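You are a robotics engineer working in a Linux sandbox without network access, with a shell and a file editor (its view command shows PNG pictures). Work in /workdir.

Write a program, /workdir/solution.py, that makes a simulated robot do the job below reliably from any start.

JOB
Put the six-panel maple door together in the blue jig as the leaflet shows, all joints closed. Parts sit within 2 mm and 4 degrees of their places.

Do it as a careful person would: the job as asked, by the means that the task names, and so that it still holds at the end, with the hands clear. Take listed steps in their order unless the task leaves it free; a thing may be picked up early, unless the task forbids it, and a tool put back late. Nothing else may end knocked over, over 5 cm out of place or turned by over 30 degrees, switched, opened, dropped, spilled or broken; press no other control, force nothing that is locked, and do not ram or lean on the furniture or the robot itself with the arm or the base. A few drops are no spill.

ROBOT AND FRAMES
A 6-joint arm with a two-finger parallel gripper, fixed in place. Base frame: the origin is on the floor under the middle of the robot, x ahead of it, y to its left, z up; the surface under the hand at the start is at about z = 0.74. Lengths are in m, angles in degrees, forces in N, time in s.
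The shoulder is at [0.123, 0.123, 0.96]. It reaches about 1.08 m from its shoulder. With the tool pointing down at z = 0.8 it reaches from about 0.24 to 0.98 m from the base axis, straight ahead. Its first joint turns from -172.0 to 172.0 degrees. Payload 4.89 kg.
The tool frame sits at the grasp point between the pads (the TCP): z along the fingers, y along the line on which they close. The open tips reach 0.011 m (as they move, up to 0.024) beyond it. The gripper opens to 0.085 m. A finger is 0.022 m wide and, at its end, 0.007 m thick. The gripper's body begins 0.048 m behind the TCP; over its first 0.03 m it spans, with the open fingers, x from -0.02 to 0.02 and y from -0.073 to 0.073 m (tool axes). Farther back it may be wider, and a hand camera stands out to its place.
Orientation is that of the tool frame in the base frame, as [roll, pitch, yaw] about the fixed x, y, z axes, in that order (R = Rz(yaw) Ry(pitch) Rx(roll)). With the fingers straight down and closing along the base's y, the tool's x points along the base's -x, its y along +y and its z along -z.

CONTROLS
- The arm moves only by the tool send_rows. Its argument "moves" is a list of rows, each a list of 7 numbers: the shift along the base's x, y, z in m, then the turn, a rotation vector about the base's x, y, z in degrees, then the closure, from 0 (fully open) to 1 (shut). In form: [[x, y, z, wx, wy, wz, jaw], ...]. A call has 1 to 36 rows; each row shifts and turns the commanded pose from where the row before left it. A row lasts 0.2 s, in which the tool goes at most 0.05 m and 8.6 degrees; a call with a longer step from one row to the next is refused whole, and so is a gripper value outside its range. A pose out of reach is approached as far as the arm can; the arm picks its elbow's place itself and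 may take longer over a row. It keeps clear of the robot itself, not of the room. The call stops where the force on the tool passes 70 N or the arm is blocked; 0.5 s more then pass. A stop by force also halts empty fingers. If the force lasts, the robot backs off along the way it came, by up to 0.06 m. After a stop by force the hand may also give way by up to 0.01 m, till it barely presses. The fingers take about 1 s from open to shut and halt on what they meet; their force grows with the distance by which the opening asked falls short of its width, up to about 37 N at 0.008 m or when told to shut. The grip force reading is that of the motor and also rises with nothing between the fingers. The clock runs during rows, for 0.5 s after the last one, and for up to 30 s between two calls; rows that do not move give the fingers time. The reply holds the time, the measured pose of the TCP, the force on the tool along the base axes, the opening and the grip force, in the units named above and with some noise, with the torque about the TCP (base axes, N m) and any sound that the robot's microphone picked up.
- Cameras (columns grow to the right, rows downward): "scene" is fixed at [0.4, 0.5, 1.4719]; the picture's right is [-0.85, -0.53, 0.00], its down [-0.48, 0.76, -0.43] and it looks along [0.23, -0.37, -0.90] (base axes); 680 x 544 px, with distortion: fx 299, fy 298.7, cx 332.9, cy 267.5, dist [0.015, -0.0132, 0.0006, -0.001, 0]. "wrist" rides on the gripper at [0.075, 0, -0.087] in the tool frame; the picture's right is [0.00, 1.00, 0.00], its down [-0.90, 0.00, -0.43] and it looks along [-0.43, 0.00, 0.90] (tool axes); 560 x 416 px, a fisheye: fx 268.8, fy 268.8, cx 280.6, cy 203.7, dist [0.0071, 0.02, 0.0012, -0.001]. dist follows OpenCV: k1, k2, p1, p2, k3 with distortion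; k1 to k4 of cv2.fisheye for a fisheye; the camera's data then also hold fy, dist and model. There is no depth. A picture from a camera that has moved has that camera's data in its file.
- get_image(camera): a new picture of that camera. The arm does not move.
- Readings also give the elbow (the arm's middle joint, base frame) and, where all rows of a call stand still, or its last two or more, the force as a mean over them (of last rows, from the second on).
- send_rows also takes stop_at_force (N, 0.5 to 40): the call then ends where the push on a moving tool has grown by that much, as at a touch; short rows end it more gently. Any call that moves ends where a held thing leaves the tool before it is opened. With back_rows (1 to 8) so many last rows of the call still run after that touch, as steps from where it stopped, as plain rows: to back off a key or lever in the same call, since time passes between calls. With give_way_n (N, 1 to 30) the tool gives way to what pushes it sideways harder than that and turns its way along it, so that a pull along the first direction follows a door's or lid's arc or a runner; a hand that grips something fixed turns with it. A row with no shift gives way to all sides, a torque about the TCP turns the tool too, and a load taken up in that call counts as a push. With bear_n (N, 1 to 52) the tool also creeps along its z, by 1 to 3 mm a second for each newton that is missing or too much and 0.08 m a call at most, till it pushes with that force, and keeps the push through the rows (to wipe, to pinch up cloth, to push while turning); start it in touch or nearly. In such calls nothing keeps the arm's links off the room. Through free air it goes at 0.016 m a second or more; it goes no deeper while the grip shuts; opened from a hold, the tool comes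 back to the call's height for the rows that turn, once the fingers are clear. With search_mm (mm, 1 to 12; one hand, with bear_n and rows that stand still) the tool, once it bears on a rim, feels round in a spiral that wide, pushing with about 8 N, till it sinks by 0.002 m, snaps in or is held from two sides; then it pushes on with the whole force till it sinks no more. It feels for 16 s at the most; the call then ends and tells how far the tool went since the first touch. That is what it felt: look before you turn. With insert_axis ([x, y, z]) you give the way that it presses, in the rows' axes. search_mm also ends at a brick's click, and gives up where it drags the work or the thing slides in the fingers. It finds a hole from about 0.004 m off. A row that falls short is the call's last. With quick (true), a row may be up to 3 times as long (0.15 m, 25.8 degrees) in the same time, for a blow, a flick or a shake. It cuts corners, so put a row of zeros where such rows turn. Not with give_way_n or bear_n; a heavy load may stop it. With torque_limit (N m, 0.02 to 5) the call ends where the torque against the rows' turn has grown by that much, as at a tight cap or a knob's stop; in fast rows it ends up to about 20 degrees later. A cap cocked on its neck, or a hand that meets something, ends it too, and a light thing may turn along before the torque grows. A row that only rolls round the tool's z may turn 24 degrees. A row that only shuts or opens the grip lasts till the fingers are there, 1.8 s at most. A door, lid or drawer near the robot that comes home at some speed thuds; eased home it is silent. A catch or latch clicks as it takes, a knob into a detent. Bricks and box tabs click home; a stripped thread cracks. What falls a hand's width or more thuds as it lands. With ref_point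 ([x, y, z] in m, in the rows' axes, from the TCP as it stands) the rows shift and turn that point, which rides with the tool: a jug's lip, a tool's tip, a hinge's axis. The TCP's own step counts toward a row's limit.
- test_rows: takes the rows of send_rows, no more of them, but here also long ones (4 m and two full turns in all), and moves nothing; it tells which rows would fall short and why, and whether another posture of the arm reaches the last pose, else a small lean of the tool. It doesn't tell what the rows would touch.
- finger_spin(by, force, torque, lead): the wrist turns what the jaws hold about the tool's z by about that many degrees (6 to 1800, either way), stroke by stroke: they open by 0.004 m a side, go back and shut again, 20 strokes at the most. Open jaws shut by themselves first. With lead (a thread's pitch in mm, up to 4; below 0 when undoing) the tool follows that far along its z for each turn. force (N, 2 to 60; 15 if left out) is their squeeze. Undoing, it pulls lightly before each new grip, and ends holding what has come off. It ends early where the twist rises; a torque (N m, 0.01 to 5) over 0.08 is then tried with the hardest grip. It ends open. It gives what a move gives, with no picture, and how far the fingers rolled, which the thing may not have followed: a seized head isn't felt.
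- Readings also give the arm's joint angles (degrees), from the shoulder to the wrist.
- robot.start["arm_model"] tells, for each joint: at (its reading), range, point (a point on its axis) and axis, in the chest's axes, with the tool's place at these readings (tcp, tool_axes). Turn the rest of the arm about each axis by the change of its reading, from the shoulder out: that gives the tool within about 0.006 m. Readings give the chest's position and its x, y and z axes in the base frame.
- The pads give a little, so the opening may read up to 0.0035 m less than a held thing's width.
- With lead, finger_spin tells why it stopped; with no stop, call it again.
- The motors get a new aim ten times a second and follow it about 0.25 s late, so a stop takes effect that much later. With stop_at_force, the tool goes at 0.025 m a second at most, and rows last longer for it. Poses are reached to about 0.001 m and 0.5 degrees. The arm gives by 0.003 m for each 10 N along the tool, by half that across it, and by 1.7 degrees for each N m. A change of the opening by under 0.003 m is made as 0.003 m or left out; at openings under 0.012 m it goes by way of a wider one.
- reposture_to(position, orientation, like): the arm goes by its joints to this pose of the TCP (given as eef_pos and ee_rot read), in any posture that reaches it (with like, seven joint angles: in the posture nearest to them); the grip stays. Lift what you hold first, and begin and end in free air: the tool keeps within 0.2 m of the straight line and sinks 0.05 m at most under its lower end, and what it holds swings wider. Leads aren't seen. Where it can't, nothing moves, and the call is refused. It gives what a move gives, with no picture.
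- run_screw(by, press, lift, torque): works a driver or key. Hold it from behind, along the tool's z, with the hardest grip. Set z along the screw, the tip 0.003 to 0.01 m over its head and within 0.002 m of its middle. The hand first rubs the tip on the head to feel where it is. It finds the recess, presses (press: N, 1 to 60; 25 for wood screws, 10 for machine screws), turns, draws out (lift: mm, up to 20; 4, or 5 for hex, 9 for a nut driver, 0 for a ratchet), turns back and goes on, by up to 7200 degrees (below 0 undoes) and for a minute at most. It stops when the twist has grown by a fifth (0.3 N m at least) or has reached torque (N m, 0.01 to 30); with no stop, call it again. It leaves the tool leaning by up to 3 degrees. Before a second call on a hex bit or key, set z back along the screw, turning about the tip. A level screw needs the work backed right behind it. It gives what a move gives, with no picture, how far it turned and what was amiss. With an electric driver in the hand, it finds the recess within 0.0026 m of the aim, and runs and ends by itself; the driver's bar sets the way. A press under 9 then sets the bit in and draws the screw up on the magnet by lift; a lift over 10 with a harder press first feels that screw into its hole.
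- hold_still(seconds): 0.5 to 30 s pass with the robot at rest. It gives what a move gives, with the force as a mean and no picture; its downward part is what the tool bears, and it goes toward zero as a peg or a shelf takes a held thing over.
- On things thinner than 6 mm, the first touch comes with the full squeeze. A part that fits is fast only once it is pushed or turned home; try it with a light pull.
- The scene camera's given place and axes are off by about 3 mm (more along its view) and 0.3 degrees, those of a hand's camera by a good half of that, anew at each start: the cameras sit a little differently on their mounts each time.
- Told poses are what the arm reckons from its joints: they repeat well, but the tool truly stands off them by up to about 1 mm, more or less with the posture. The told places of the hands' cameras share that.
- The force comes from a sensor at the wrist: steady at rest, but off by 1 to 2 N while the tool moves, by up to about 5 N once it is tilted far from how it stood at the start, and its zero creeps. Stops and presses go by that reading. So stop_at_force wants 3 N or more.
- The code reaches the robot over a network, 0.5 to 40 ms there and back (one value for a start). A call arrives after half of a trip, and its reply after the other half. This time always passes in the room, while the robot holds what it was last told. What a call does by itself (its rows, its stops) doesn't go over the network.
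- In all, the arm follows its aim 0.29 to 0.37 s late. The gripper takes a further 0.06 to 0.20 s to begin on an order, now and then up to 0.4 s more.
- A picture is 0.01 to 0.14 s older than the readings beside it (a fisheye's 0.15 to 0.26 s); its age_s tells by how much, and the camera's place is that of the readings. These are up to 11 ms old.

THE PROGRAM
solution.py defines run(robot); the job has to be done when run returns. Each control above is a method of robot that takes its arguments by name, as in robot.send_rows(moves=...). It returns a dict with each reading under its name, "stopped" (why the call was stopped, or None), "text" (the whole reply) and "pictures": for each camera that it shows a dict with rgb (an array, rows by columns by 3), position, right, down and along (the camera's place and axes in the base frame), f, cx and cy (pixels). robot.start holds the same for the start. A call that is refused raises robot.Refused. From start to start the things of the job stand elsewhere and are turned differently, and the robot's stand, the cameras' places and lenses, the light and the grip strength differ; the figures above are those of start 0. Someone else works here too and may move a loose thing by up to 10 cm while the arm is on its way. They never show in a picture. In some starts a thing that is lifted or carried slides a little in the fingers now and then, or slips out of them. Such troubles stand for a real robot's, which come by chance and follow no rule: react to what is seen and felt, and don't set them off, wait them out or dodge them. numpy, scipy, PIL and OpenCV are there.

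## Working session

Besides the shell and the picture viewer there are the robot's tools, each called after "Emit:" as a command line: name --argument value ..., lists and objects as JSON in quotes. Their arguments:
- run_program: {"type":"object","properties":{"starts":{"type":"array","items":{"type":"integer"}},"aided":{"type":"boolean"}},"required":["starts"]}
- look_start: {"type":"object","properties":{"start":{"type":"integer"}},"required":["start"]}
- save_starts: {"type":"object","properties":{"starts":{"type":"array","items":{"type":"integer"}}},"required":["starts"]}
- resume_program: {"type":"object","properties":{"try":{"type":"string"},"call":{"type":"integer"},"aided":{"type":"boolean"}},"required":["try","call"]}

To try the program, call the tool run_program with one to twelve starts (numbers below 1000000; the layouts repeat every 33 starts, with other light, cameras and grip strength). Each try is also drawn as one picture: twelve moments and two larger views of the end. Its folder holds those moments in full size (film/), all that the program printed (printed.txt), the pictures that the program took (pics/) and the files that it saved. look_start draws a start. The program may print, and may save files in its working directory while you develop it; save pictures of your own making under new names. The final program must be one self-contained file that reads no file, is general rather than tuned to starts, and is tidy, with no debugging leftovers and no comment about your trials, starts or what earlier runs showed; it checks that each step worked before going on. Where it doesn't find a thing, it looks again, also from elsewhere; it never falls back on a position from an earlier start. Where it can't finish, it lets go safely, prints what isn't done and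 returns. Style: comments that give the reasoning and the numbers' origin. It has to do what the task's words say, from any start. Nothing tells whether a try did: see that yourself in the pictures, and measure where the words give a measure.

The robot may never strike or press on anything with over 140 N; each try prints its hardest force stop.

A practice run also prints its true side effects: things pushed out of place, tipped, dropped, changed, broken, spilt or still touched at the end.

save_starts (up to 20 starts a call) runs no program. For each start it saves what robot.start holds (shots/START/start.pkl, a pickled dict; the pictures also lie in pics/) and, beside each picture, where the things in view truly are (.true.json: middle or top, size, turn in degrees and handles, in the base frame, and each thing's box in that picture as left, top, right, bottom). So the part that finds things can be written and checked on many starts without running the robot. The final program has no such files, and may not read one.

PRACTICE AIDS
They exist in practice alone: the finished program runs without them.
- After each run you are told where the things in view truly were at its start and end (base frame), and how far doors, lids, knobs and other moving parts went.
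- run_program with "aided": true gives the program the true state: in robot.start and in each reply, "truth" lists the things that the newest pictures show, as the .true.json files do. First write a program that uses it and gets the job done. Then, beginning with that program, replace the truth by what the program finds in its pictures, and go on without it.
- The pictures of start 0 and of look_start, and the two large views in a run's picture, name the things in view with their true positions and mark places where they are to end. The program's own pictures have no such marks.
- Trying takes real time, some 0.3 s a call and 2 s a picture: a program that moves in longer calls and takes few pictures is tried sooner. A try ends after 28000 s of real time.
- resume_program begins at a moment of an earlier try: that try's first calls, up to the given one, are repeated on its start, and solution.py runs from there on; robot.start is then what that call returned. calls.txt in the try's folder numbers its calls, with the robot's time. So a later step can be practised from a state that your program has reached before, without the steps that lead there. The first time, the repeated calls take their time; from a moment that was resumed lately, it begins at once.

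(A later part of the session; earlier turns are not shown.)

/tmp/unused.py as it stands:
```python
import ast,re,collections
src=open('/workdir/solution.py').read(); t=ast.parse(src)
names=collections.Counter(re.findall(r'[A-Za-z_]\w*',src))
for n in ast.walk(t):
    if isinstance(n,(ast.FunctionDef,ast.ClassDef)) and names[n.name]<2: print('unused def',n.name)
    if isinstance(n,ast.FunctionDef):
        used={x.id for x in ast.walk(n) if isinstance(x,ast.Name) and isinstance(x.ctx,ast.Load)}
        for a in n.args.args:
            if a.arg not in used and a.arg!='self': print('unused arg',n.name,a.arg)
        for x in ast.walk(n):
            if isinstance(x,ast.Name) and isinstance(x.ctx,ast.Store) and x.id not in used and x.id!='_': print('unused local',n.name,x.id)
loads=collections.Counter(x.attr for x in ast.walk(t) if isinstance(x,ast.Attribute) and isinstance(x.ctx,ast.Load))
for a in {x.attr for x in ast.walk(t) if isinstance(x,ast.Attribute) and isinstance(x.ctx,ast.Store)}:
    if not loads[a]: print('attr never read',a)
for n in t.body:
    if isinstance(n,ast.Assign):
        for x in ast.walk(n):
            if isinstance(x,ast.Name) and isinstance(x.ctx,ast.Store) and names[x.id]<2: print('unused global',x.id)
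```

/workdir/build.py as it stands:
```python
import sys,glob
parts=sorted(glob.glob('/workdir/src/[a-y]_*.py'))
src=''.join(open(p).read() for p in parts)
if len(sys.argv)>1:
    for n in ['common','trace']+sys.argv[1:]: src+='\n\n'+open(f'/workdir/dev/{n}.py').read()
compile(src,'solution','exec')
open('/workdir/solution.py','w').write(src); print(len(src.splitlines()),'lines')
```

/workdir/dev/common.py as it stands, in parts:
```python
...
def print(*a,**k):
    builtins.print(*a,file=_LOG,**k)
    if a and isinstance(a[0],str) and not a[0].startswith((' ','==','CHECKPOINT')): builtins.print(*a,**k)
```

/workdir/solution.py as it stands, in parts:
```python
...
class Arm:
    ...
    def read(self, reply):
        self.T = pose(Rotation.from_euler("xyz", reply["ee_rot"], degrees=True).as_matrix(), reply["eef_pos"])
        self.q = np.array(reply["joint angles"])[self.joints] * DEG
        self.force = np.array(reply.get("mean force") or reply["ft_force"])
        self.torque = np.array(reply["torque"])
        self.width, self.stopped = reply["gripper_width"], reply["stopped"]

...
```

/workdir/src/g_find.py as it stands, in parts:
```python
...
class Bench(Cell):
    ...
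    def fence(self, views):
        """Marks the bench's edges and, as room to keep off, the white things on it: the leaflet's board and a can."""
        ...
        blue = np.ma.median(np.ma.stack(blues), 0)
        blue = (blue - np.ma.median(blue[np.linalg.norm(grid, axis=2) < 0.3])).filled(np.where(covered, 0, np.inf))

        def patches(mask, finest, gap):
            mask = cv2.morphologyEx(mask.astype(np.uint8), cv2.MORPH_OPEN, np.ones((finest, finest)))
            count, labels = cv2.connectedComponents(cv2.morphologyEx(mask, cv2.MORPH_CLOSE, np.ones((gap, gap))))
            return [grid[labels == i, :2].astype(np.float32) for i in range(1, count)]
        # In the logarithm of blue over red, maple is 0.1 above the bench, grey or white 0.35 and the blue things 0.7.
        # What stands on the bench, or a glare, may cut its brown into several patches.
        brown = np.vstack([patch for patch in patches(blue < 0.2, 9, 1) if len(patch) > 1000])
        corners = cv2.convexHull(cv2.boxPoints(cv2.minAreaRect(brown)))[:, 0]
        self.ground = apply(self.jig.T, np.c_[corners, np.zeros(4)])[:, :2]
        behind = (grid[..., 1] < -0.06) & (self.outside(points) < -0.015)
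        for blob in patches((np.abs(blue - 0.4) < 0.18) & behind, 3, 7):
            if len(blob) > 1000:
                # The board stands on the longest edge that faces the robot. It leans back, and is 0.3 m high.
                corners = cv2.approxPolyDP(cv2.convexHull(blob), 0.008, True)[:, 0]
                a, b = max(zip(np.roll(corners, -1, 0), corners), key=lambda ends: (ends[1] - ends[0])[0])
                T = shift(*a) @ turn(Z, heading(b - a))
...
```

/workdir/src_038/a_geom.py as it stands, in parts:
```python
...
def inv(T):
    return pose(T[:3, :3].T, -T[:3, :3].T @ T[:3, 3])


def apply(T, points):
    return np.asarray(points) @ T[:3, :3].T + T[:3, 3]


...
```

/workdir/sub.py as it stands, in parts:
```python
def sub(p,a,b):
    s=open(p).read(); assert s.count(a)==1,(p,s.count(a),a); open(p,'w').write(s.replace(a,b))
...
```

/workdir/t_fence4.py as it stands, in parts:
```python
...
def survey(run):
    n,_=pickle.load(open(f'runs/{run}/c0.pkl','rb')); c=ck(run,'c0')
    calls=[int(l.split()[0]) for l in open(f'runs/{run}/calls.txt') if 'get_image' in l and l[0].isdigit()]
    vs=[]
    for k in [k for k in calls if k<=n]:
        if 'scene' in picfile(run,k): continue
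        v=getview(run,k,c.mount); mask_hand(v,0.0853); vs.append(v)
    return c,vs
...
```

View /workdir/view/a.png

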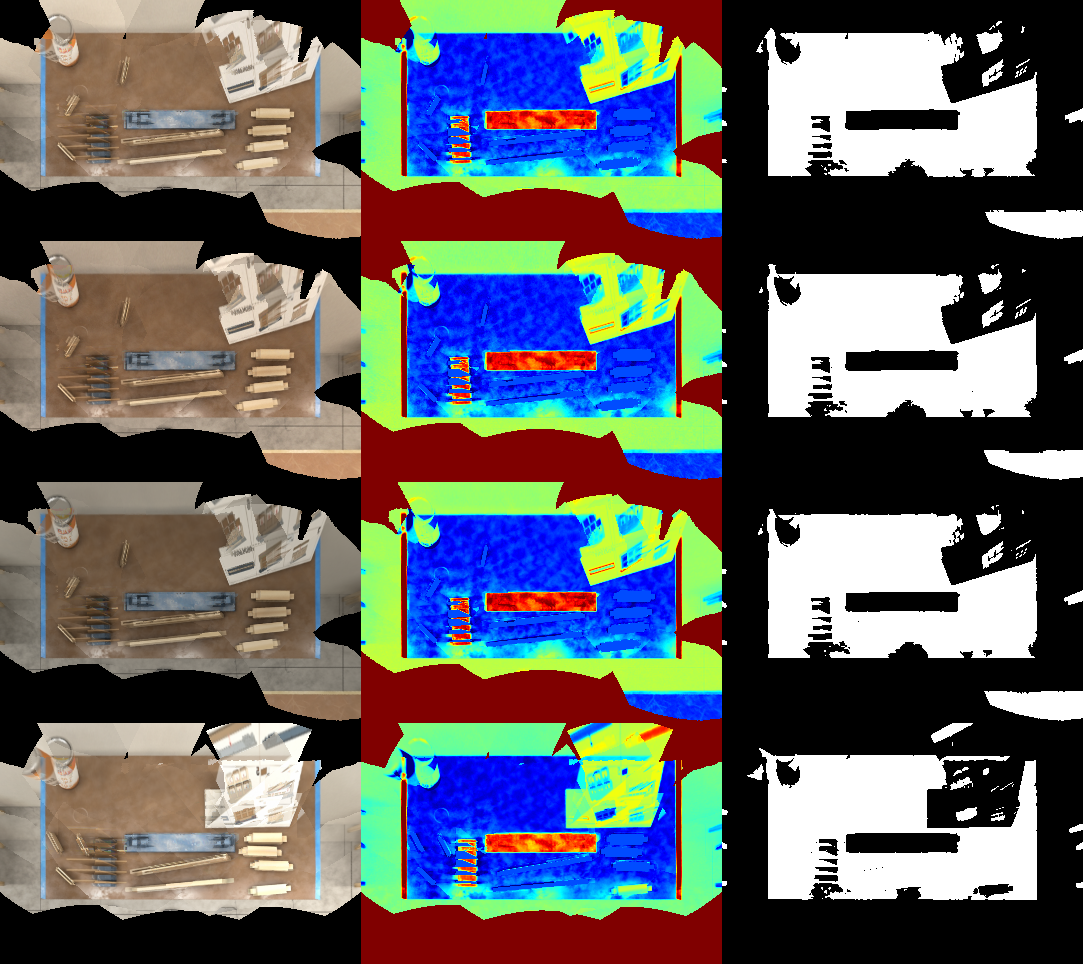

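```bash
cd /workdir && python3 - <<'EOF'
from sub import *
sub('src/g_find.py','''        # What stands on the bench, or a glare, may cut its brown into several patches.
        brown = np.vstack([patch for patch in patches(blue < 0.2, 9, 1) if len(patch) > 1000])
''','''        # What stands on the bench, or a glare, may cut its brown into patches; other furniture is far from the jig.
        brown = np.vstack([patch for patch in patches(blue < 0.2, 9, 1)
                           if len(patch) > 1000 and (np.abs(patch) < [0.45, 0.2]).all(1).any()])
''')
EOF
cat > t_fence5.py <<'EOF'
from t_fence4 import *
for f in sorted(glob.glob('runs/03[3-7]_*/c0.pkl')):
    run=f.split('/')[1]
    try: c,vs=survey(run)
    except Exception as e: print(run,'ERR',e); continue
    c.white=[]; c.fence(vs[-6:])
    g=apply(inv(c.jig.T),np.c_[c.ground,np.zeros(4)])[:,:2]*1e3
    e=np.array([g[:,0].min(),g[:,0].max(),g[:,1].min(),g[:,1].max()])
    print(run,int(run.split('start')[1])%33,e.round(),len(c.white),'BAD' if np.abs(e-[-670,670,-440,277]).max()>25 else '')
EOF
./py.sh t_fence5.py
```

```text
033_start132 0 [-678.  673. -444.  280.] 2 
033_start133 1 [-670.  670. -434.  276.] 2 
033_start134 2 [-671.  669. -435.  275.] 2 
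033_start135 3 [-670.  670. -435.  280.] 2 
033_start136 4 [-670.  670. -440.  275.] 2 
033_start137 5 [-670.  670. -436.  279.] 2 
033_start138 6 [-695.  670. -445.  280.] 2 BAD
033_start139 7 [-670.  670. -435.  280.] 2 
033_start142 10 [-670.  670. -435.  275.] 2 
033_start143 11 [-670.  670. -435.  275.] 2 
033_start144 12 [-675.  670. -435.  275.] 2 
033_start146 14 [-670.  670. -435.  275.] 2 
034_start165 0 [-670.  670. -435.  275.] 2 
034_start166 1 [-670.  670. -440.  280.] 2 
034_start167 2 [-669.  671. -435.  275.] 2 
034_start168 3 [-670.  670. -435.  275.] 2 
034_start169 4 [-683.  673. -450.  281.] 2 
034_start170 5 [-670.  670. -440.  280.] 2 
034_start171 6 [-695.  670. -446.  279.] 2 BAD
034_start172 7 [-670.  670. -435.  275.] 2 
034_start175 10 [-670.  670. -439.  276.] 2 
034_start180 15 [-703.  673. -442.  281.] 2 BAD
034_start181 16 [-671.  669. -435.  275.] 2 
034_start183 18 [-680.  670. -440.  280.] 2 
035_start198 0 [-670.  670. -435.  280.] 2 
035_start199 1 [-670.  670. -435.  275.] 2 
035_start200 2 [-671.  669. -435.  275.] 2 
035_start201 3 [-673.  672. -438.  282.] 2 
035_start202 4 [-683.  673. -443.  281.] 2 
035_start203 5 [-673.  673. -442.  281.] 2 
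035_start204 6 [-679.  671. -440.  280.] 2 
035_start205 7 [-675.  670. -439.  276.] 2 
035_start208 10 [-670.  670. -440.  275.] 2 
035_start209 11 [-670.  670. -439.  276.] 2 
035_start210 12 [-670.  670. -436.  274.] 2 
035_start212 14 [-670.  670. -435.  275.] 2 
036_start231 0 [-670.  670. -440.  275.] 2 
036_start232 1 [-672.  672. -443.  281.] 2 
036_start233 2 [-670.  670. -436.  274.] 2 
036_start234 3 [-671.  669. -440.  275.] 2 
036_start235 4 [-670.  670. -441.  279.] 2 
036_start236 5 [-670.  670. -440.  280.] 2 
036_start237 6 [-670.  670. -440.  280.] 2 
036_start238 7 [-671.  664. -435.  275.] 2 
036_start241 10 [-670.  670. -435.  275.] 2 
036_start242 11 [-671.  669. -440.  280.] 2 
036_start243 12 [-669.  671. -440.  275.] 2 
036_start245 14 [-671.  669. -439.  276.] 2 
037_start264 0 [-695.  670. -440.  280.] 2 BAD
037_start265 1 [-670.  670. -440.  280.] 2 
037_start266 2 [-671.  669. -435.  276.] 2 
037_start267 3 [-670.  670. -435.  275.] 2 
037_start269 5 [-670.  670. -441.  279.] 2 
037_start270 6 [-696.  669. -445.  280.] 2 BAD
037_start271 7 [-669.  671. -435.  275.] 2 
037_start274 10 [-670.  670. -435.  280.] 2 
037_start275 11 [-671.  669. -440.  280.] 2 
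037_start276 12 [-678.  673. -443.  280.] 2 
037_start278 14 [-672.  672. -441.  281.] 2 
037_start279 15 [-670.  670. -440.  275.] 2 
```

```bash
cd /workdir && cat src/f_cell.py src/g_strays.py
```

```text
# ---------------------------------------------------------------- the arm among the things on the bench

BRINK = 0.12        # a load is kept this far inside the bench's edges: a part that falls may tumble nearly as far


class Part:
    def __init__(self, shape, T, level=True, strayed=False):
        self.shape, self.T = shape, T
        self.level = level                          # it rests squarely on the bench or in the holder
        self.strayed = strayed                      # it has been moved or has fallen
        self.fitted = False                         # it is in its place in the door
        self.known = shape.kind in ("muntin", "panel")      # it is clear which faces are grooved
        self.grooved = [None, None]                 # what its two narrow faces have shown

    def blocks(self, T=None):
        return blocks(self.shape.hull, self.T if T is None else T)


class Cell:
    """What is known of the bench, and the looks and free moves that rest on it."""

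    def __init__(self, robot):
        self.arm = Arm(robot)
        self.bench = 0.74           # the task's figure, refined on the jig
        self.mount = np.eye(4)      # the wrist camera's true pose in its told one
        self.jig = None
        self.parts = []
        self.white, self.holder = [], []        # blocks round the leaflet and the can, and round the panel holder
        self.unsure = []                        # blocks round where a missing part may stand out
        self.ground = None                      # the bench's corners, counter-clockwise
        self.lost = None                        # the part that last went missing, as it then was
        self.held, self.hold = None, None       # the part in the fingers, and its pose in the tool frame
        self.rng = np.random.default_rng(0)

    def look(self):
        """A wrist picture with the gripper masked out. The arm must have come to rest."""
        view = View(self.arm.robot.get_image(camera="wrist")["pictures"]["wrist"])
        view.T, view.tool = view.told @ self.mount, view.told @ inv(CAMERA)
        hand = np.zeros(view.valid.shape, np.uint8)
        for points in hand_outline(self.arm.width):
            cv2.fillConvexPoly(hand, cv2.convexHull(view.project(apply(view.tool, points)).astype(np.int32)), 1)
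        view.valid[cv2.dilate(hand, np.ones((9, 9))) > 0] = 0
        if self.held:
            self.held.T = view.tool @ self.hold
        return view

    def others(self, part):
        """Shapes and poses of what may hide a part."""
        return [(p.shape, p.T) for p in [*self.parts, self.jig] if p and p is not part]

    def slab(self):
        """A block for the bench, under all of the arm's reach."""
        return blocks([(-1.5, 1.5), (-1.5, 1.5), (0, self.bench)], np.eye(4))

    def obstacles(self, *without):
        """Blocks round everything but the load: first the bench, then what stands on it."""
        parts = [p.blocks() for p in [*self.parts, self.jig] if p and p is not self.held and p not in without]
        return np.vstack([self.slab(), *self.white, *self.holder, *self.unsure, *parts])

    def past_edges(self, points):
        """How far points lie past each of the bench's edges, and those edges' outward directions."""
        outward = unit((np.roll(self.ground, -1, 0) - self.ground)[:, ::-1] * [1, -1])
        return points[..., :2] @ outward.T - (self.ground * outward).sum(1), outward

    def outside(self, points):
        """How far points lie off the bench; below zero over it."""
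        return self.past_edges(points)[0].max(-1)

    def body(self, q, T=None, width=None, load=True):
        """Blocks of the arm and the hand, and of what it holds."""
        T = self.arm.chain(q)[0] if T is None else T
        rows = [self.arm.links(q), blocks(hand_boxes(self.arm.width if width is None else width), T)]
        return np.vstack(rows + [self.held.blocks(T @ self.hold)] if load and self.held else rows)

    def room(self, T, things=None):
        """The gap that arm, hand and load would have at a tool pose; far below zero if out of reach."""
        q = self.arm.solve(T)
        return -1.0 if q is None else clearance(self.body(q, T), self.obstacles() if things is None else things)

    def raised(self, T, q, up, back):
        """Joint angles near q for their pose T moved up and toward the arm's foot, farther back if out of reach."""
        inward = unit((self.arm.points[0] - T[:3, 3]) * [1, 1, 0])
        for more in np.arange(0, 0.2, 0.02):
            moved = self.arm.solve(shift(*(up * Z + (back + more) * inward)) @ T, q)
            if moved is not None:
                return moved
        return q

    def route(self, goal):
        """Rows of joint angles to a pose that keep clear of everything, or None."""
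        arm, things = self.arm, self.obstacles()
        first, last = self.raised(arm.T, arm.q, 0, 0), arm.solve(goal)
        if last is None:
            return None
        ends = [(T, clearance(self.body(q), things) - 2 * MM) for T, q in ((arm.T, first), (goal, last))]

        # A load goes the straight way; an even turn of the joints would swing it over the door or off the bench.
        point = self.hold[:3, 3] if self.held else None

        def free(a, b, tight=None):
            for q in arm.swing(a, b, point):
                T = arm.chain(q)[0]
                # 25 mm on the way covers the arm's lag; near the ends, what the ends themselves have.
                need = min(0.025, *(gap + 0.15 * apart(T, end)[0] * (end is not tight) for end, gap in ends))
                if clearance(self.body(q, T), things, 0.03) < need:
                    return False
            return True

        def exposed(q):
            return point is not None and self.outside(apply(arm.chain(q)[0], point)) > -BRINK
        if free(first, last):
            return list(arm.swing(first, last, point))
        detours = [(0, 0), (0.05, 0), (0.1, 0), (0.05, 0.1), (0.17, 0),
                   (0.12, 0.12), (0, 0.1), (0.25, 0.05), (0.2, 0.22)]       # up, and toward the arm's foot
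        for hugging in (False, True):       # beside the door, the hand may have to rise some way with no more room
            vias = [[q for q in sorted((self.raised(T, end, *detour) for detour in detours), key=exposed)
                     if free(end, q, T if hugging else None)] for T, end in ((arm.T, first), (goal, last))]
            for i, j in sorted(itertools.product(*(range(len(v)) for v in vias)), key=sum):
                if free(vias[0][i], vias[1][j]):
                    stations = first, vias[0][i], vias[1][j], last
                    return [q for a, b in zip(stations, stations[1:]) for q in arm.swing(a, b, point)]
        return None

    def withdraw(self, *ways):
        """Backs the hand straight out of a tight spot, by the roomiest of some ways."""
        arm, things, options = self.arm, self.obstacles(), []
        for back in ways or (Z, -arm.T[:3, 2], unit(Z - arm.T[:3, 2])):
            poses, gaps = [], []
            for way in np.r_[0.005, 0.012, np.arange(0.022, 0.2, 0.014)]:
                T = shift(*back * way) @ arm.aim
                gap = self.room(T, things)
                if gap == -1 or (way > 0.05 and gaps[-1] > 0.022):
                    break
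                poses.append(T)
                gaps.append(gap)
            if poses:
                options.append((min(*gaps, 3 * MM) + min(gaps[-1], 0.022) / 10, poses))
        if options:
            arm.send(max(options, key=lambda option: option[0])[1], still=1)

    def travel(self, goal):
        """Takes the tool through free air to a pose and lets it come to rest."""
        rows = self.route(goal)
        if rows is None:
            self.withdraw()
            rows = self.route(goal)
        if rows is None:
            raise Trouble("no free way for the arm")
        if not self.arm.follow(rows):
            raise Trouble(f"the arm was stopped: {self.arm.stopped}")
        self.arm.settle()

    def calibrate(self, views):
        """Fits the jig's pose and the camera's mount together: only the true mount suits all the views."""
        v, start = np.zeros(12), self.jig.T
        # The task gives the mount to about 2 mm and 0.2 degrees; the jig is flat on the bench.
        prior = np.r_[spread(2, 2, 2, 0.25, 0.25, 0.25), spread(5, 5, 1, 0.05, 0.05, 1)]

        def set_up(v):
            self.mount, self.jig.T = motion(v[:6]), start @ motion(v[6:])
            for view in views:
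                view.T = view.told @ self.mount
        for reach in (6, 4, 2.5, 1.5, 1.25):
            lines = [Outline(view, JIG, self.jig.T, self.others(self.jig), within=0.33) for view in views]
            for line in lines:
                line.measure(reach)

            def misfit(v):
                set_up(v)
                return np.concatenate([line.misfit(self.jig.T) for line in lines])
            v = least_squares(misfit, np.concatenate([line.weight for line in lines]), v, prior, reach)
            set_up(v)
        self.bench = self.jig.T[2, 3]


class Scout(Bench):
    """Keeps track of the parts, and finds those that have been moved or have fallen, however they lie."""

    def survey(self):
        self.parts, self.white, self.holder = [], [], []
        self.find_jig()
        views = list(self.tour())
        self.detect(views)
        self.fence(views)

    def review(self, view):
        """Refines the loose parts that a picture shows well, and forgets those that aren't there."""
        for part in [p for p in self.parts if not p.fitted]:
            whole = len(Outline(view, part.shape, part.T).uv)
            shown = len(Outline(view, part.shape, part.T, self.others(part), within=0.48).uv)
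            if shown > max(40, 0.7 * whole) and self.confirm(part, view) is False:
                self.parts.remove(part)

    def laid_down(self, shape, T):
        """The pose squarely on the bench that is nearest to a given one."""
        axis = np.abs(T[2, :3]).argmax()
        up = T[:3, axis] * np.sign(T[2, axis])
        tilt = turn(unit(np.cross(up, Z)), np.arccos(min(up[2], 1)) / DEG)
        return pose((tilt @ T)[:3, :3], (*T[:2, 3], self.bench + shape.half[axis]))

    def locate(self, views, points, guesses=()):
        """The missing part that accounts for the stray wood among some points, or None.

        `guesses` are shapes with poses that are likely enough to be tried in any case.
        """
        if len(views) < 2:
            return None
        rng, backdrops = self.rng, [Backdrop(view, self) for view in views]
        solids = np.vstack([self.slab(), *[blocks(p.shape.boxes, p.T) for p in [*self.parts, self.jig]]])

        def judged(shape, T):
            """The pose refined on the edges, with its merit."""
            for _ in range(2):
                fit = Fit(views, shape, T, spread(3, 3, 3, 4, 3, 3), self.others(None), sides=True, reach=4.0)
                T = fit.T
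            cover = sum(backdrop.cover(shape, T[None, :3, :3], T[None, :3, 3])[0] for backdrop in backdrops)
            # It can't cut into things, and it is unlikely to float.
            possible = fit.count > 60 and cover > 0 and clearance(blocks(shape.boxes, T), solids) > -3 * MM
            floats = clearance(blocks(shape.hull, T), np.vstack([solids, *self.holder])) > 4 * MM
            return possible * np.sqrt(abs(cover)) * (fit.score - 0.2 - 0.15 * floats), fit.score, shape, T
        found = [judged(shape, T) for shape, T in guesses]
        for shape in [rest.shape for rest in RESTS if rest.shape.kind in self.missing()]:
            evidence = np.array([backdrop.evidence(shape, points) for backdrop in backdrops])
            seeds = points[np.argsort(-np.minimum(evidence, 3 * evidence).sum(0))[:1000]]
            starts = []
            for T in silhouette_poses(backdrops, shape, seeds, self.bench, rng):
                # Blur makes wood look larger than it is, and so nearer.
                for start in (T, lifted(T, -4 * MM), self.laid_down(shape, T)):
                    if all(shape.offset(start, other) > 2 * MM for other in starts):
                        starts.append(start)
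            found += [judged(shape, T) for T in starts]
        best = max(found, key=lambda option: option[0])
        # Outlines say least about the roll round a part's length and the place along it: try others.
        for size in np.geomspace(1, 0.3, 60):
            _, _, shape, T = best
            T = T @ turn(shape.length, rng.normal() * 30 * size)
            T = T @ shift(*rng.normal(size=3) * (shape.half / 12 + 3 * MM) * size)
            best = max(best, judged(shape, T), key=lambda option: option[0])
        merit, score, shape, T = best
        if merit <= 0 or score < 0.45 or self.outside(T[:3, 3]) > 0.03:
            return None
        part = self.as_resting(shape, T)
        self.note_grooves(part, views)
        return part

    def as_resting(self, shape, T):
        """The part for a measured pose, set square if it stands on the bench or in the holder."""
        square = self.laid_down(shape, T)
        slotted = lifted(square, IN_HOLDER.middle - PANEL.half[2])
        if shape is PANEL and abs(T[2, 2]) > 0.9 and shape.offset(slotted, T) < 2.5 * MM and any(
                clearance(blocks(shape.hull, T), share) < 0.03 for share in self.holder):
            part = Part(shape, slotted)
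            self.note_holder(part)
            return part
        level = shape.offset(square, T) < 2.5 * MM
        return Part(shape, square if level else T, level, strayed=True)

    def circle(self, target, distance, slants=(35, 25, 45, 15, 55)):
        """Up to four pictures of a point, from sides that are well apart and from which nothing hides it."""
        def hidden(choice):
            eye = (facing(target, *choice) @ CAMERA)[:3, 3]
            return any(shape.hides(T, eye, target[None])[0] for shape, T in self.others(None))
        toward, taken = heading(self.arm.points[0] - target), []
        sides = 0, 60, 120, -60, -120, 180, 90, -90, 30, -30, 150, -150
        # At the limit of the arm's reach, sides that are closer together and longer ways have to do.
        for (count, least, longer), turned in itertools.product(((4, 45, (0, 0.08)), (3, 20, (0, 0.08, 0.16))), sides):
            if len(taken) < count and all(abs((turned - other + 180) % 360 - 180) > least for other in taken):
                choices = [(distance + more, slant, toward + turned) for slant in slants for more in longer]
                view = self.look_at(target, itertools.filterfalse(hidden, choices))
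                if view:
                    taken.append(turned)
                    yield view

    def hunt(self, view, tried):
        """Takes a closer look at the stray wood in a picture. `tried` holds the places looked at in vain."""
        while self.missing():
            blobs = [blob for blob in Backdrop(view, self).blobs(2e-4)      # a tenth of a muntin's top
                     if all(np.linalg.norm(blob.mean(0) - place) > 0.04 for place in tried)]
            if not blobs:
                return
            middle = blobs[0].mean(0)
            target = middle + unit(view.eye - middle) * 0.025
            views = [view, *self.circle(target, 0.36 if "stile" in self.missing() else 0.26)]
            for close in views[1:]:
                self.review(close)
            spots = self.rng.choice(blobs[0], 20000)
            part = self.locate(views, spots + unit(view.eye - spots) * self.rng.uniform(0, 0.4, (len(spots), 1)) ** 2)
            if part:
                self.parts.append(part)
            else:
                tried.append(middle)

    def examine(self, middle, guesses=(), views=()):
        """Looks closely for a missing part round a point, whether or not it stands out there."""
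        views = [*views, *self.circle(middle, 0.36 if "stile" in self.missing() else 0.26)]
        part = self.locate(views, middle + self.rng.uniform(-0.08, 0.08, (20000, 3)), guesses)
        if part:
            self.parts.append(part)

    def search_door(self):
        """If a part went missing over the door, gives the door a wide berth and looks whether it is on it."""
        lost, standing = self.lost, [self.jig, *(p for p in self.parts if p.fitted)]
        x, y, z = apply(inv(self.jig.T), lost.T[:3, 3])
        if abs(x) > 0.3 or abs(y) > 0.08 or z < 0.07:
            return
        top = max(apply(p.T, p.shape.points)[:, 2].max() for p in standing) - self.bench
        self.unsure = [blocks([(-0.28, 0.28), (-0.05, 0.05), (0, max(top + 0.12, 0.25))], self.jig.T)]
        self.withdraw()
        views = list(self.circle(apply(self.jig.T, (x, 0, top + 0.01)), 0.3, (50, 40, 30)))
        half = lost.shape.half.max() + 0.03
        points = apply(self.jig.T, self.rng.uniform((x - half, -0.03, 0.04), (x + half, 0.03, z + 0.05), (20000, 3)))
        # It may well have dropped straight into a groove.
        guesses = [(lost.shape, lifted(lost.T, -fall)) for fall in np.arange(0, z - 0.03, 0.005)]
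        part = self.locate(views, points, guesses)
        if part:        # now the hand may come nearer, to make sure
            self.unsure = [part.blocks()]
            self.examine(part.T[:3, 3], [(part.shape, part.T)], views)

    def search_bench(self):
        """Looks where a part last was, then on the whole bench, then behind the door and close before it."""
        first = [self.overlook(np.r_[self.lost.T[:2, 3], self.bench], 0.34)] if self.lost else []
        behind = (view for x in (-0.15, 0.15) for view in self.circle(apply(self.jig.T, (x, -0.07, 0.02)), 0.34))
        tried, views = [], []
        for view in filter(None, itertools.chain(first, self.tour(0.07), behind)):
            self.review(view)
            if len(self.parts) < sum(NEEDED.values()) - 2:      # too many to tell apart by their outlines
                self.detect([view])
            self.hunt(view, tried)
            if not self.missing():
                return
            views.append(view)
        self.detect(views)      # where its colour is washed out, a part may still show by its edges
        for x in (0, -0.145, 0.145):        # against the door, wood doesn't stand out
            if self.missing():
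                self.examine(apply(self.jig.T, (x, 0.03, 0.06)), [(self.lost.shape, self.lost.T)] if self.lost else [])

    def search(self):
        """Looks for any parts that are missing."""
        if self.lost and self.lost.shape.kind not in self.missing():
            self.lost = None
        try:
            if self.lost:
                self.search_door()
            if self.missing():
                self.search_bench()
        finally:
            self.unsure = []
```

```bash
cd /workdir && cat src/i_job.py
```

```text
# ---------------------------------------------------------------- taking and setting down

class Handler(Planner):
    """Takes parts up, sets them down, and shoves those that it can't take."""

    def __init__(self, robot):
        super().__init__(robot)
        self.origin, self.first_hold = None, None       # where the held part lay, and how it first sat in the fingers

    def aim_with(self, goal, point, height):
        """Moves a point that rides with the tool to a height over its goal, and corrects by the readings.

        The arm lands up to a millimetre and half a degree off its aim, but it reads its pose far better.
        """
        arm = self.arm
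        arm.line(lifted(goal @ inv(point), height), still=2)
        for _ in range(2):
            error = (goal[:3, 3] - (arm.T @ point)[:3, 3]) * [1, 1, 0]
            if np.linalg.norm(error) > 0.6 * MM:
                arm.line(shift(*0.8 * error) @ arm.aim, still=2)

    def verify(self, part, view, expected):
        """Makes sure that a picture which shows a part's place shows the part there."""
        shown = len(Outline(view, part.shape, part.T, self.others(part), sides=not part.level).uv) > 40
        if shown and not self.confirm(part, view):
            self.forget(part)
            raise Trouble(f"a {part.shape.kind} is not where it was")
        way, angle = apart(expected, part.T)
        if way > 6 * MM or angle > 4:
            raise Trouble(f"a {part.shape.kind} has been moved")

    def straddle(self, part, tool):
        """Gets the fingers round a panel's width, which leaves them only 1 mm a side.

        The hand comes down rolled, with one finger 4 mm beside the panel and the other above it. The
        first pushes the panel along a little, and the second is then sure to clear it.
        """
        arm, up = self.arm, upward(tool)
        cost, side = self.lean(tool, self.obstacles(part)[1:])
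        if cost == np.inf:
            return False
        ways = [leaning(tool, side), leaning(tool, side, -2.5 * MM), leaning(tool, side, -2.5 * MM, 0)]
        arm.line(shift(*up * 0.009) @ ways[0], step=0.008, still=2)
        arm.line(shift(*up * -0.003) @ ways[0], step=0.0008, still=1, stop_at_force=3.5)
        height = (arm.T - ways[0])[:3, 3] @ up
        if height > 3 * MM:         # it has come down on the panel
            return False
        return all(arm.line(shift(*up * (height + 0.8 * MM)) @ T, step=0.002, stop_at_force=10) for T in ways)

    def pick(self, plan):
        """Takes a resting part and lifts it clear of its neighbours."""
        arm, part, expected = self.arm, plan.part, plan.part.T
        width = thickness(part.shape, plan.square)

        def over(way):
            return shift(*upward(part.T @ plan.grip) * way) @ part.T @ plan.grip
        self.fumbles += 1
        view = self.overlook(part.T[:3, 3], 0.3) if part.shape is STILE else None
        if view:            # only a look across a stile shows both its ends
            self.verify(part, view, expected)
        arm.grip(plan.opening)
        self.travel(over(HOVER))
        self.verify(part, self.look(), expected)
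        arm.line(over(0.03), still=2)
        self.verify(part, self.look(), expected)
        if width > 0.08:
            reached = self.straddle(part, over(0))
        else:
            reached = arm.line(over(0), step=0.004, still=1, stop_at_force=6)
        if reached:
            arm.grip(0)
        # The pads give by up to 3.5 mm.
        if not reached or not -3.5 * MM < arm.width - width < 1.5 * MM + plan.opening / 10:
            arm.grip(plan.opening)
            arm.line(over(HOVER), step=0.015, still=2)
            self.forget(part)
            raise Trouble(f"a {part.shape.kind} could not be gripped")
        # The pads centre the part and square it; along them it stays where it was.
        hold = inv(plan.square)
        hold[[0, 2], 3] += (inv(arm.T) @ part.T - inv(plan.grip))[[0, 2], 3]
        hold = turn(Y, numbers(inv(arm.T) @ part.T @ plan.grip)[4] / DEG) @ hold
        self.held, self.origin, self.hold, self.first_hold = part, arm.T @ hold, hold, hold
        arm.least_width = width - 3.5 * MM
        self.lift()
        self.fumbles = self.shoved = 0

    def lift(self):
        """Lifts the part just taken. One near the bench's edge first comes inward, low down, if there is room."""
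        arm, things = self.arm, self.obstacles()[1:]
        up = max((Z, upward(arm.T)),
                 key=lambda up: min(self.room(shift(*up * way) @ arm.T, things) for way in (0.02, HOVER)))
        past, outward = self.past_edges(apply(self.origin, self.held.shape.points))
        inward = np.r_[-np.maximum(past.max(0) + BRINK, 0) @ outward, 0]
        for across in (inward, inward / 2, np.zeros(3)):
            ways = [up * 0.015 + across * share for share in (0.1, 0.3, 0.5, 0.7, 0.9, 1) if across.any()]
            ways += [up * height + across for height in (0.025, 0.04, HOVER)]
            if min(self.room(shift(*way) @ arm.aim, things) for way in ways) > 0.01:
                break
        self.carry([shift(*way) @ arm.aim for way in [up * 0.003, up * 0.008, up * 0.015, *ways]])

    def carry(self, poses, **options):
        if not self.arm.send(poses, still=2, **options):
            raise Trouble(f"the arm was stopped: {self.arm.stopped}")

    def check_hold(self):
        """A picture in which the held part's pose in the fingers has been measured.

        It may have swivelled between the pads, or slid along them the way that gravity has pulled.
        """
        view, part = self.look(), self.held
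        others, first = self.others(part), view.tool @ self.first_hold
        pulls = [heading(-T[2, 2::-2]) for T in (self.origin @ inv(self.first_hold), view.tool) if abs(T[2, 1]) < 0.95]
        pads, fan = view.tool @ shift(0, 0, 0.01) @ turn(Y, np.mean(pulls)), np.sin(np.ptp(pulls) / 2 * DEG)

        def fitted(start, *prior):
            return Fit([view], part.shape, start, np.r_[spread(*prior), 0.2], others, sides=True, frame=pads)

        def merit(fit):
            across, _, down, _, swivel, _ = numbers(inv(pads) @ fit.T @ inv(first) @ pads) / spread(1, 1, 1, 1, 1, 1)
            astray = max(0, abs(across) - 1.5 * fan * max(down, 0))
            return fit.evidence - (abs(down) + abs(swivel)) / 10 - astray ** 2 / 4
        kept = fitted(part.T, 0.5, 0.3, 0.5, 0.4, 0.5, 0.4)
        ranges = {0: span(12 * MM * fan + MM, MM), 2: span(12 * MM, 1.5 * MM) + 9 * MM, 4: span(3 * DEG, 0.5 * DEG)}
        starts = [kept.T]
        for T, angle in itertools.product((first, kept.T), span(12, 6)):
            swivelled = pads @ turn(Y, angle) @ inv(pads) @ T
            starts += best_shifts(view, part.shape, swivelled, ranges, 3, others, True, pads)
        slid = max((fitted(start, 0.6 + 3 * fan, 0.3, 3, 0.3, 3, 0.3) for start in starts), key=merit)
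        part.T = (slid if merit(slid) > merit(kept) + 1 else kept).T
        self.hold = inv(view.tool) @ part.T
        return view

    def let_go(self):
        arm = self.arm
        arm.grip(loosened(arm.width, arm.T))
        self.held = None
        if abs(arm.T[2, 1]) > 0.5:      # a finger is under the part, and must slide out
            self.withdraw(-arm.T[:3, 2])
        else:
            self.withdraw()

    def set_down(self, T):
        """Sets the held part down by feel. Unless it then stands squarely, it has to be found again."""
        arm, part = self.arm, self.held
        self.travel(lifted(T @ inv(self.hold), HOVER))
        self.check_hold()
        arm.line(lifted(T @ inv(self.hold), 0.015), step=0.01)
        arm.line(lifted(T @ inv(self.hold), -0.004), step=0.002, still=1, stop_at_force=5)
        part.T, part.strayed = T, True
        part.level = np.abs(T[2, :3]).max() > 0.9999 and abs((arm.T @ self.hold - T)[2, 3]) < 5 * MM
        self.let_go()
        if not part.level:
            self.forget(part)

    def put_back(self):
        """Empties the fingers after a mishap."""
        arm, part, least = self.arm, self.held, self.arm.least_width
        arm.grip(0)
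        if arm.width > least:
            arm.least_width = least
            self.check_hold()
            self.withdraw(Z)        # its lower end may be in a groove
            self.set_down(self.origin)
        else:
            part.T, self.held = arm.T @ self.hold, None
            self.forget(part)
            self.withdraw()

    def move_over(self, part, slot, planned=()):
        """Moves a part on the bench to where it can go straight to a place. False if it can't be done."""
        plan = self.reach_for(part)
        there = self.free_place(part, plan.square, slot, planned) if plan else None
        if there is None:
            return False
        self.pick(plan)
        self.set_down(there)
        return True

    def shove(self, part, slot):
        """Drags or pushes a part toward open bench with the shut fingers; then it has to be found again.

        False if it can't be done.
        """
        arm, plan = self.arm, self.plan_shove(part, slot)
        self.fumbles, self.shoved = 0, self.shoved + 1 if plan else 0
        if plan is None:
            return False
        tool, way, on_top, follows = plan
        arm.grip(0)
        far, close = closing_in(tool)
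        self.travel(far)
        push = max(6 + arm.force[2], 1)     # the sensor's zero shifts as the hand tilts
        if arm.line(close, step=0.005, stop_at_force=4):
            arm.line(lifted(tool, -0.008 * on_top), step=0.0015, still=1, stop_at_force=4)
        if follows:     # the tips grip wood better than the bench does, once the push has had time to build up
            arm.send([arm.aim] * 6 + arm.steps(arm.aim, shift(*way) @ arm.aim, 0.005),
                     bear_n=float(push), insert_axis=[0, 0, -1])
        elif on_top:    # the arm's give over 1.2 mm makes a push of 4 to 8 N
            arm.line(lifted(arm.aim, -1.2 * MM), still=1)
            arm.line(shift(*way) @ arm.aim, step=0.003, stop_at_force=15)
        else:
            arm.line(shift(*way + MM * Z) @ arm.aim, step=0.003, stop_at_force=10)
        arm.aim = arm.T
        self.withdraw()
        self.forget(part)
        return True


# ---------------------------------------------------------------- putting the door together

class Joiner(Handler):
    def hosts(self, slot):
        """The places of the parts that guide a part into its own place."""
        if slot.shape.kind == "rail":
            return self.steps[0]
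        reach = slot.shape.half[0] + 0.03
        return [rail for rail in self.steps[1] if rail.part and abs(rail.at[0, 3] - slot.at[0, 3]) < reach]

    def target(self, slot, view=None):
        """Where a part belongs (door's axes), going by where its hosts really stand."""
        places, errors = [], []
        for host in self.hosts(slot):
            part = host.part
            if view:
                prior = spread(0.7, 0.7, 0.2, 0.2, 0.1, 0.1)
                fit = Fit([view], part.shape, part.T, prior, self.others(part), within=0.3)
                if fit.support > 0.5:
                    part.T = fit.T
            mouth = np.array([(slot if part.shape is STILE else host).at[0, 3], 0, host.at[2, 3] + part.shape.half[2]])
            places.append(mouth[0] - slot.at[0, 3])
            errors.append(apply(inv(self.jig.T) @ part.T @ inv(host.at @ host.attitude), mouth) - mouth)
        if not places:
            return self.jig.T @ slot.at
        dx, dy, _ = np.mean(errors, 0)
        slope = np.dot(places, np.array(errors)[:, 1]) / (np.dot(places, places) + 0.01)
        return self.jig.T @ slot.at @ shift(dx, dy) @ turn(Z, slope / DEG)

    def lower(self, slot, home, floor, doubt):
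        """Lowers the held part by feel, down to a height over its place. Returns the height it got to.

        It may hang lower in the fingers than is thought, by `doubt`.
        """
        arm, axes = self.arm, home[:3, :3].T
        free = [(arm.force, arm.torque)]        # what the sensor reads in free air

        def height(tool):
            return (tool @ self.hold)[2, 3] - home[2, 3]

        def go(to, step, limit):
            return arm.line(lifted(arm.aim, to - height(arm.aim)), step=step, still=2, stop_at_force=limit)

        last, stride, nudges = np.zeros(3), 0.0, 0
        while nudges < 14:
            now = height(arm.aim)
            ahead = slot.catches[slot.catches - doubt < now]
            if now < floor + 0.1 * MM or (not floor and not len(ahead)):
                break
            # Past a catch in small steps: 6 N on one end, which takes 2.5 mm, would swivel the part in the fingers.
            stopped = not go(max(floor, min(now - 2 * MM, ahead.max(initial=-1) + doubt)), 0.005, 7)
            force, torque = np.array([arm.force, arm.torque]) - np.mean(free, 0)
            if height(arm.T) > slot.catches[0] and not stopped and np.linalg.norm(force) < 1.2:
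                free.append((arm.force, arm.torque))
            push, foot = axes @ force, (arm.T @ self.hold)[:3, 3] - slot.shape.half[2] * Z
            _, twist, spin = axes @ (torque + np.cross(arm.T[:3, 3] - foot, force))
            # A light touch at a stile's end shows only in the torque; a lead-in there also turns it aside.
            perched = slot.shape is STILE and abs(twist) > 0.2 and abs(spin) < abs(twist) / 4
            if not (stopped or push[2] > 2.5 or perched):
                continue
            # A lead-in pushes the right way. An end that lands on a flat shows by its torque.
            way = np.sign(push) * (np.abs(push) > 1.2) * [1, 1, 0]
            if abs(twist) > 0.08 and slot.lengthwise < height(arm.T) + 3 * MM:
                way[0] = np.sign(twist)
            if not way.any() or height(arm.T) < slot.catches[-1] - 2.5 * MM:
                return height(arm.T)
            # A muntin has 0.4 mm of play; longer strides follow only while the way stays the same.
            stride = min(stride + 0.2 * MM, 1.2 * MM) if way @ last > 0 else 0.5 * MM
            last, nudges = way, nudges + 1
            clear = lifted(arm.aim, height(arm.T) + 2 * MM - height(arm.aim))      # or the host would be dragged along
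            arm.send([clear, clear, shift(*axes.T @ way * stride) @ clear], still=1)
        # It is pressed home. If nothing stops it, it has missed the groove.
        if not floor and nudges < 14 and go(-11 * MM, 0.0015, 7):
            return np.inf
        return height(arm.T)

    def deepest(self, slot, goal):
        """The least height over its place at which the held part can be let go, for the hand's sake."""
        tool, things = goal @ inv(self.hold), self.obstacles()[1:]
        for height in np.arange(*slot.release, 0.002):
            if self.strain_down([lifted(tool, height)], self.arm.width, things) < np.inf:
                return height
        raise Trouble(f"the hand has no room to set the {slot.name}")

    def insert(self, plan):
        """Puts the held part in its place and lets go."""
        arm, slot, part = self.arm, plan.slot, self.held
        slot.attitude = plan.attitude
        entry, foot = slot.catches[0], shift(0, 0, -part.shape.half[2])
        # A part that the camera sees edge on shows best beside the door, against the blue plate.
        aside = shift(0, 0.022 + part.shape.half[1] if part.shape.kind in ("panel", "muntin") else 0, 0)

        def tool_at(place, height):
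            return lifted(place @ plan.attitude, entry + height) @ inv(self.hold)
        self.travel(tool_at(self.target(slot) @ aside, ABOVE))
        for dx, dy in ((0, 0), (0, 0), (0, 1.5), (0, -1.5), (2.5, 0), (-2.5, 0)):
            self.carry(arm.steps(arm.aim, tool_at(self.target(slot) @ aside, 0.018), 0.01))
            home = self.target(slot, self.check_hold())
            floor = self.deepest(slot, home @ plan.attitude)
            doubt = 4.5 * MM + min(apart(self.first_hold, self.hold)[0] / 2, 5 * MM)      # more, if it has slid
            self.carry(arm.steps(arm.aim, tool_at(home, 0.014), 0.01))
            self.aim_with(home @ shift(dx * MM, dy * MM) @ foot, self.hold @ inv(plan.attitude) @ foot,
                          entry + doubt + 2.5 * MM)
            # Once it is past its last catch, a part can't but go home.
            if self.lower(slot, home, floor, doubt) < max(floor + 3 * MM, slot.catches[-1] - 2.5 * MM):
                break
            self.carry(arm.steps(arm.aim, lifted(arm.aim, (home - arm.aim @ self.hold)[2, 3] + entry + 0.018), 0.008))
        else:
            raise Trouble(f"the {slot.name} doesn't go in")
        part.T, part.fitted, slot.part = home @ plan.attitude, True, part
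        self.let_go()

    def regrip(self, plan):
        """Changes the hold on the lower stile from its width to its faces. Returns the new plan.

        It is laid on the jig's cheeks with its groove toward the robot. The hand slants down with
        one finger under its front edge, and the pads tip it up about its back edge as they shut.
        """
        part, slot, (_, thick, wide) = self.held, plan.slot, STILE.half
        edge = self.jig.T @ shift(0, -wide, 0.038)
        lying = shift(0, wide, thick) @ ABOUT @ turn(X, 90) @ plan.attitude
        self.set_down(edge @ lying)
        opening, things, options = 2 * (thick + 2 * wide * np.sin(30 * DEG) + 3 * MM), self.obstacles(part)[1:], []
        for _, G in grasps(STILE)[:2]:
            square = inv(plan.attitude) @ G
            tool = edge @ turn(X, 30) @ lying @ square
            cost = self.strain([tool, tool @ shift(0, 0, -HOVER)], opening, things) + self.way_home(slot, G, things)
            options.append(Plan(cost, part, opening, inv(edge @ lying) @ tool, square, slot, plan.attitude))
        plan = min(options, key=lambda option: option.cost)
        if part not in self.parts or plan.cost == np.inf:
            raise Trouble("the lower stile can't be stood up")
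        self.pick(plan)
        self.check_hold()       # it slides back by about 13 mm as it tips up
        return plan

    def adopt(self, slot):
        """Takes a part that has slipped from the fingers into its place for fitted."""
        home = self.jig.T @ slot.at
        for part in self.loose(slot.shape.kind) if slot.attitude is not None else []:
            T = inv(home) @ part.T
            square = np.abs(np.diag(T)).min() > 0.995
            if square and np.abs(T[:2, 3]).max() < 3 * MM and abs(T[2, 3]) < slot.catches[0] - 5 * MM:
                part.shape, part.T = slot.shape, lifted(home, T[2, 3]) @ slot.attitude
                part.known, part.fitted, slot.part = True, True, part
                return

    def proud(self, slot):
        """How far a fitted part stands above its place at its two ends; None if it isn't seen there."""
        part, front = slot.part, heading(self.jig.T[:3, 1])
        home = self.jig.T @ slot.at
        for distances in ((0.24, 0.2, 0.28), (0.3, 0.34)):
            view = self.look_at(apply(home, (0, 0, part.shape.half[2] / 2)),
                                [(distance, slant, front + swerve) for swerve in (0, 25, -25)
                                 for distance in distances for slant in (50, 40, 60, 30)])
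            if view is None:
                continue
            others, prior = self.others(part), spread(1, 0.4, 3, 0.2, 1, 0.2)
            fit = Fit([view], part.shape, part.T, prior, others, reach=4.0)
            if fit.support < 0.5:
                ranges = {2: span(0.012, 1.5 * MM), 4: span(0.009, 1.5 * MM) / part.shape.half[0]}
                fit = Fit([view], part.shape, best_shift(view, part.shape, part.T, ranges, others), prior, others)
            if fit.support >= 0.5:
                ends = np.outer([-1, 1], X) * part.shape.half
                return apply(inv(home) @ fit.T @ inv(slot.attitude), ends)[:, 2]
        return None

    def press(self, slot, ends):
        """Pushes a fitted part's higher end down with the shut fingers. Returns the height that they felt."""
        arm, half = self.arm, slot.shape.half
        arm.grip(0)
        things = self.obstacles(slot.part)[1:]
        x = half[0] * (2 * ends.argmax() - 1) * (0.9 if slot.shape is STILE else 0.3)
        for tilt, yaw in itertools.product((0, 15, 30, 40), (90, 0, 180, -90)):
            touch = self.jig.T @ slot.at @ shift(x, 0, half[2]) @ turn(Z, yaw) @ fingers_at(0, 0, 0, tilt)
            if self.strain([lifted(touch, up) for up in (-0.002, 0.02, 0.04)], 0, things) < 4:
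                self.travel(lifted(touch, 0.04))
                arm.line(lifted(touch, ends.max() + 0.006), step=0.01)
                arm.line(lifted(touch, -0.009), step=0.0015, still=1, stop_at_force=15)
                height = (arm.T - touch)[2, 3]
                arm.line(lifted(arm.aim, 0.04), step=0.015, still=1)
                return height
        return np.inf

    def inspect(self, slot):
        """Looks whether a part is home, and presses on an end that is not. If that fails, it counts as loose."""
        felt = np.full(2, np.inf)
        for _ in range(4):
            ends = self.proud(slot)
            if ends is None:
                break
            ends[felt < 0.5 * MM] = 0       # touch is surer than sight
            if ends.max() < 1.5 * MM:
                return
            felt[ends.argmax()] = self.press(slot, ends)
        self.forget(slot.part)
        slot.part = None
        raise Trouble(f"the {slot.name} is not in its place")

    def choices(self, slot):
        """The loose parts that may do for a place, in the order in which to try them."""
        kind = slot.shape.kind
        if not all(p.known for p in self.loose(kind)):
            self.identify(kind)
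        parts = [p for p in self.loose(kind) if p.shape is slot.shape or not p.known]
        if slot.shape is STILE:     # one is laid out groove up, the other groove down
            return sorted(parts, key=lambda p: -p.known * p.T[2, 2] * slot.attitudes[0][2, 2])[:1]
        # Strays come first, then the farthest: the fuller the jig, the less the arm can reach past it.
        foot = self.arm.points[0]
        return sorted(parts, key=lambda p: (not p.known, not p.strayed, -np.linalg.norm(p.T[:3, 3] - foot)))

    def prepare(self, slot):
        """A plan for a place; or None, if a part first had to be moved over."""
        parts, loose = self.choices(slot), [p for p in self.parts if not p.fitted]
        way_in = blocks(slot.shape.hull + np.outer(Z, (0, 0.3)), self.jig.T @ slot.at)
        last = {s.shape.kind: s for s in itertools.chain(*self.steps) if not s.part}

        def place(part):
            return slot if part in parts else last[part.shape.kind]
        # A part that lies askew may be on the jig or on another part, so those come first, from the
        # top down. If the hand can't get at the part that is needed, its neighbours make room.
        askew = sorted((p for p in loose if not p.level), key=lambda p: -p.T[2, 3])
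        near = [p for p in loose
                if parts and p not in parts + askew and clearance(p.blocks(), parts[0].blocks()) < 0.03]
        for part in near if self.shoved > 2 else []:        # shoves are getting nowhere: it needs 50 mm all round
            if self.move_over(part, place(part), [blocks(parts[0].shape.hull + (-0.05, 0.05), parts[0].T)]):
                return None
        for group in filter(None, [*([p] for p in askew), parts, *([p] for p in near)]):
            for part in group if self.fumbles < 3 else []:
                plan = self.choose(slot, part) if part in parts and part.known else None
                if plan:
                    return plan
                # Panels in the holder make room for one another as they are used.
                if (part.strayed or part.shape is not PANEL or part in near) and self.move_over(part, place(part)):
                    return None
            if self.shove(group[0], place(group[0])):
                return None
            if clearance(group[0].blocks(), way_in) < 0:
                parts = group
                break
        if not parts:
            raise Trouble(f"no {slot.shape.name} is to be seen")
        self.forget(parts[0])
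        raise Trouble(f"the hand can't get at a {parts[0].shape.kind}")

    def fetch_muntins(self):
        """Brings over the muntins that the standing rails would put out of reach."""
        slot, rails = self.steps[3][1], [blocks(MIDDLE_RAIL.hull, self.jig.T @ rail.at) for rail in self.steps[1]]
        self.search()
        for part in self.loose("muntin"):
            if not self.choose(slot, part, rails, bound=4.5):
                self.move_over(part, slot, rails)

    def put_in(self, slot):
        for _ in range(8):
            if not slot.part:
                self.search()
                self.adopt(slot)
            plan = None if slot.part else self.prepare(slot)
            if plan:
                self.pick(plan)
                self.insert(self.regrip(plan) if self.needs_regrip(slot, plan.attitude @ plan.square) else plan)
            if slot.part:
                return self.inspect(slot)
        raise Trouble(f"no {slot.shape.name} can be taken")

    def keep_at(self, task, *args):
        """Does a task, starting it afresh with empty fingers after a mishap, until the same one has come six times."""
        mishaps = []
        while True:
            try:
                if self.held:
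                    self.put_back()
                return task(*args)
            except MISHAPS as trouble:
                mishaps.append(str(trouble)[:24])
                if mishaps.count(mishaps[-1]) == 6:
                    raise
                print(f"{trouble}; trying again")

    def build(self):
        self.keep_at(self.survey)
        for step in self.steps:
            if step is self.steps[1]:
                self.keep_at(self.fetch_muntins)
            for slot in step:
                self.keep_at(self.put_in, slot)

    def stand_down(self):
        """Leaves the hand empty and clear of everything."""
        arm = self.arm
        with contextlib.suppress(*MISHAPS):
            if self.held:
                self.put_back()
        with contextlib.suppress(*MISHAPS):
            if self.held:       # it couldn't be put back: it is lowered onto whatever is under it
                arm.least_width = 0.0
                arm.line(lifted(arm.aim, self.bench - arm.aim[2, 3]), step=0.003, stop_at_force=5)
                self.let_go()
            self.withdraw()


def run(robot):
    joiner = Joiner(robot)
    try:
        joiner.build()
        print("The door is together, and each part was seen to be home.")
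    except MISHAPS as trouble:
        left = [slot.name for step in joiner.steps for slot in step if not slot.part]
        print(f"Given up: {trouble}. Not done: {', '.join(left)}.")
    joiner.stand_down()
```

```bash
cd /workdir && python3 build.py && python3 /tmp/unused.py; awk 'length>120' solution.py | head; python3 build.py e5 && python3 -c "import ast;ast.parse(open('solution.py').read())"
```

```text
2266 lines
2472 lines
```

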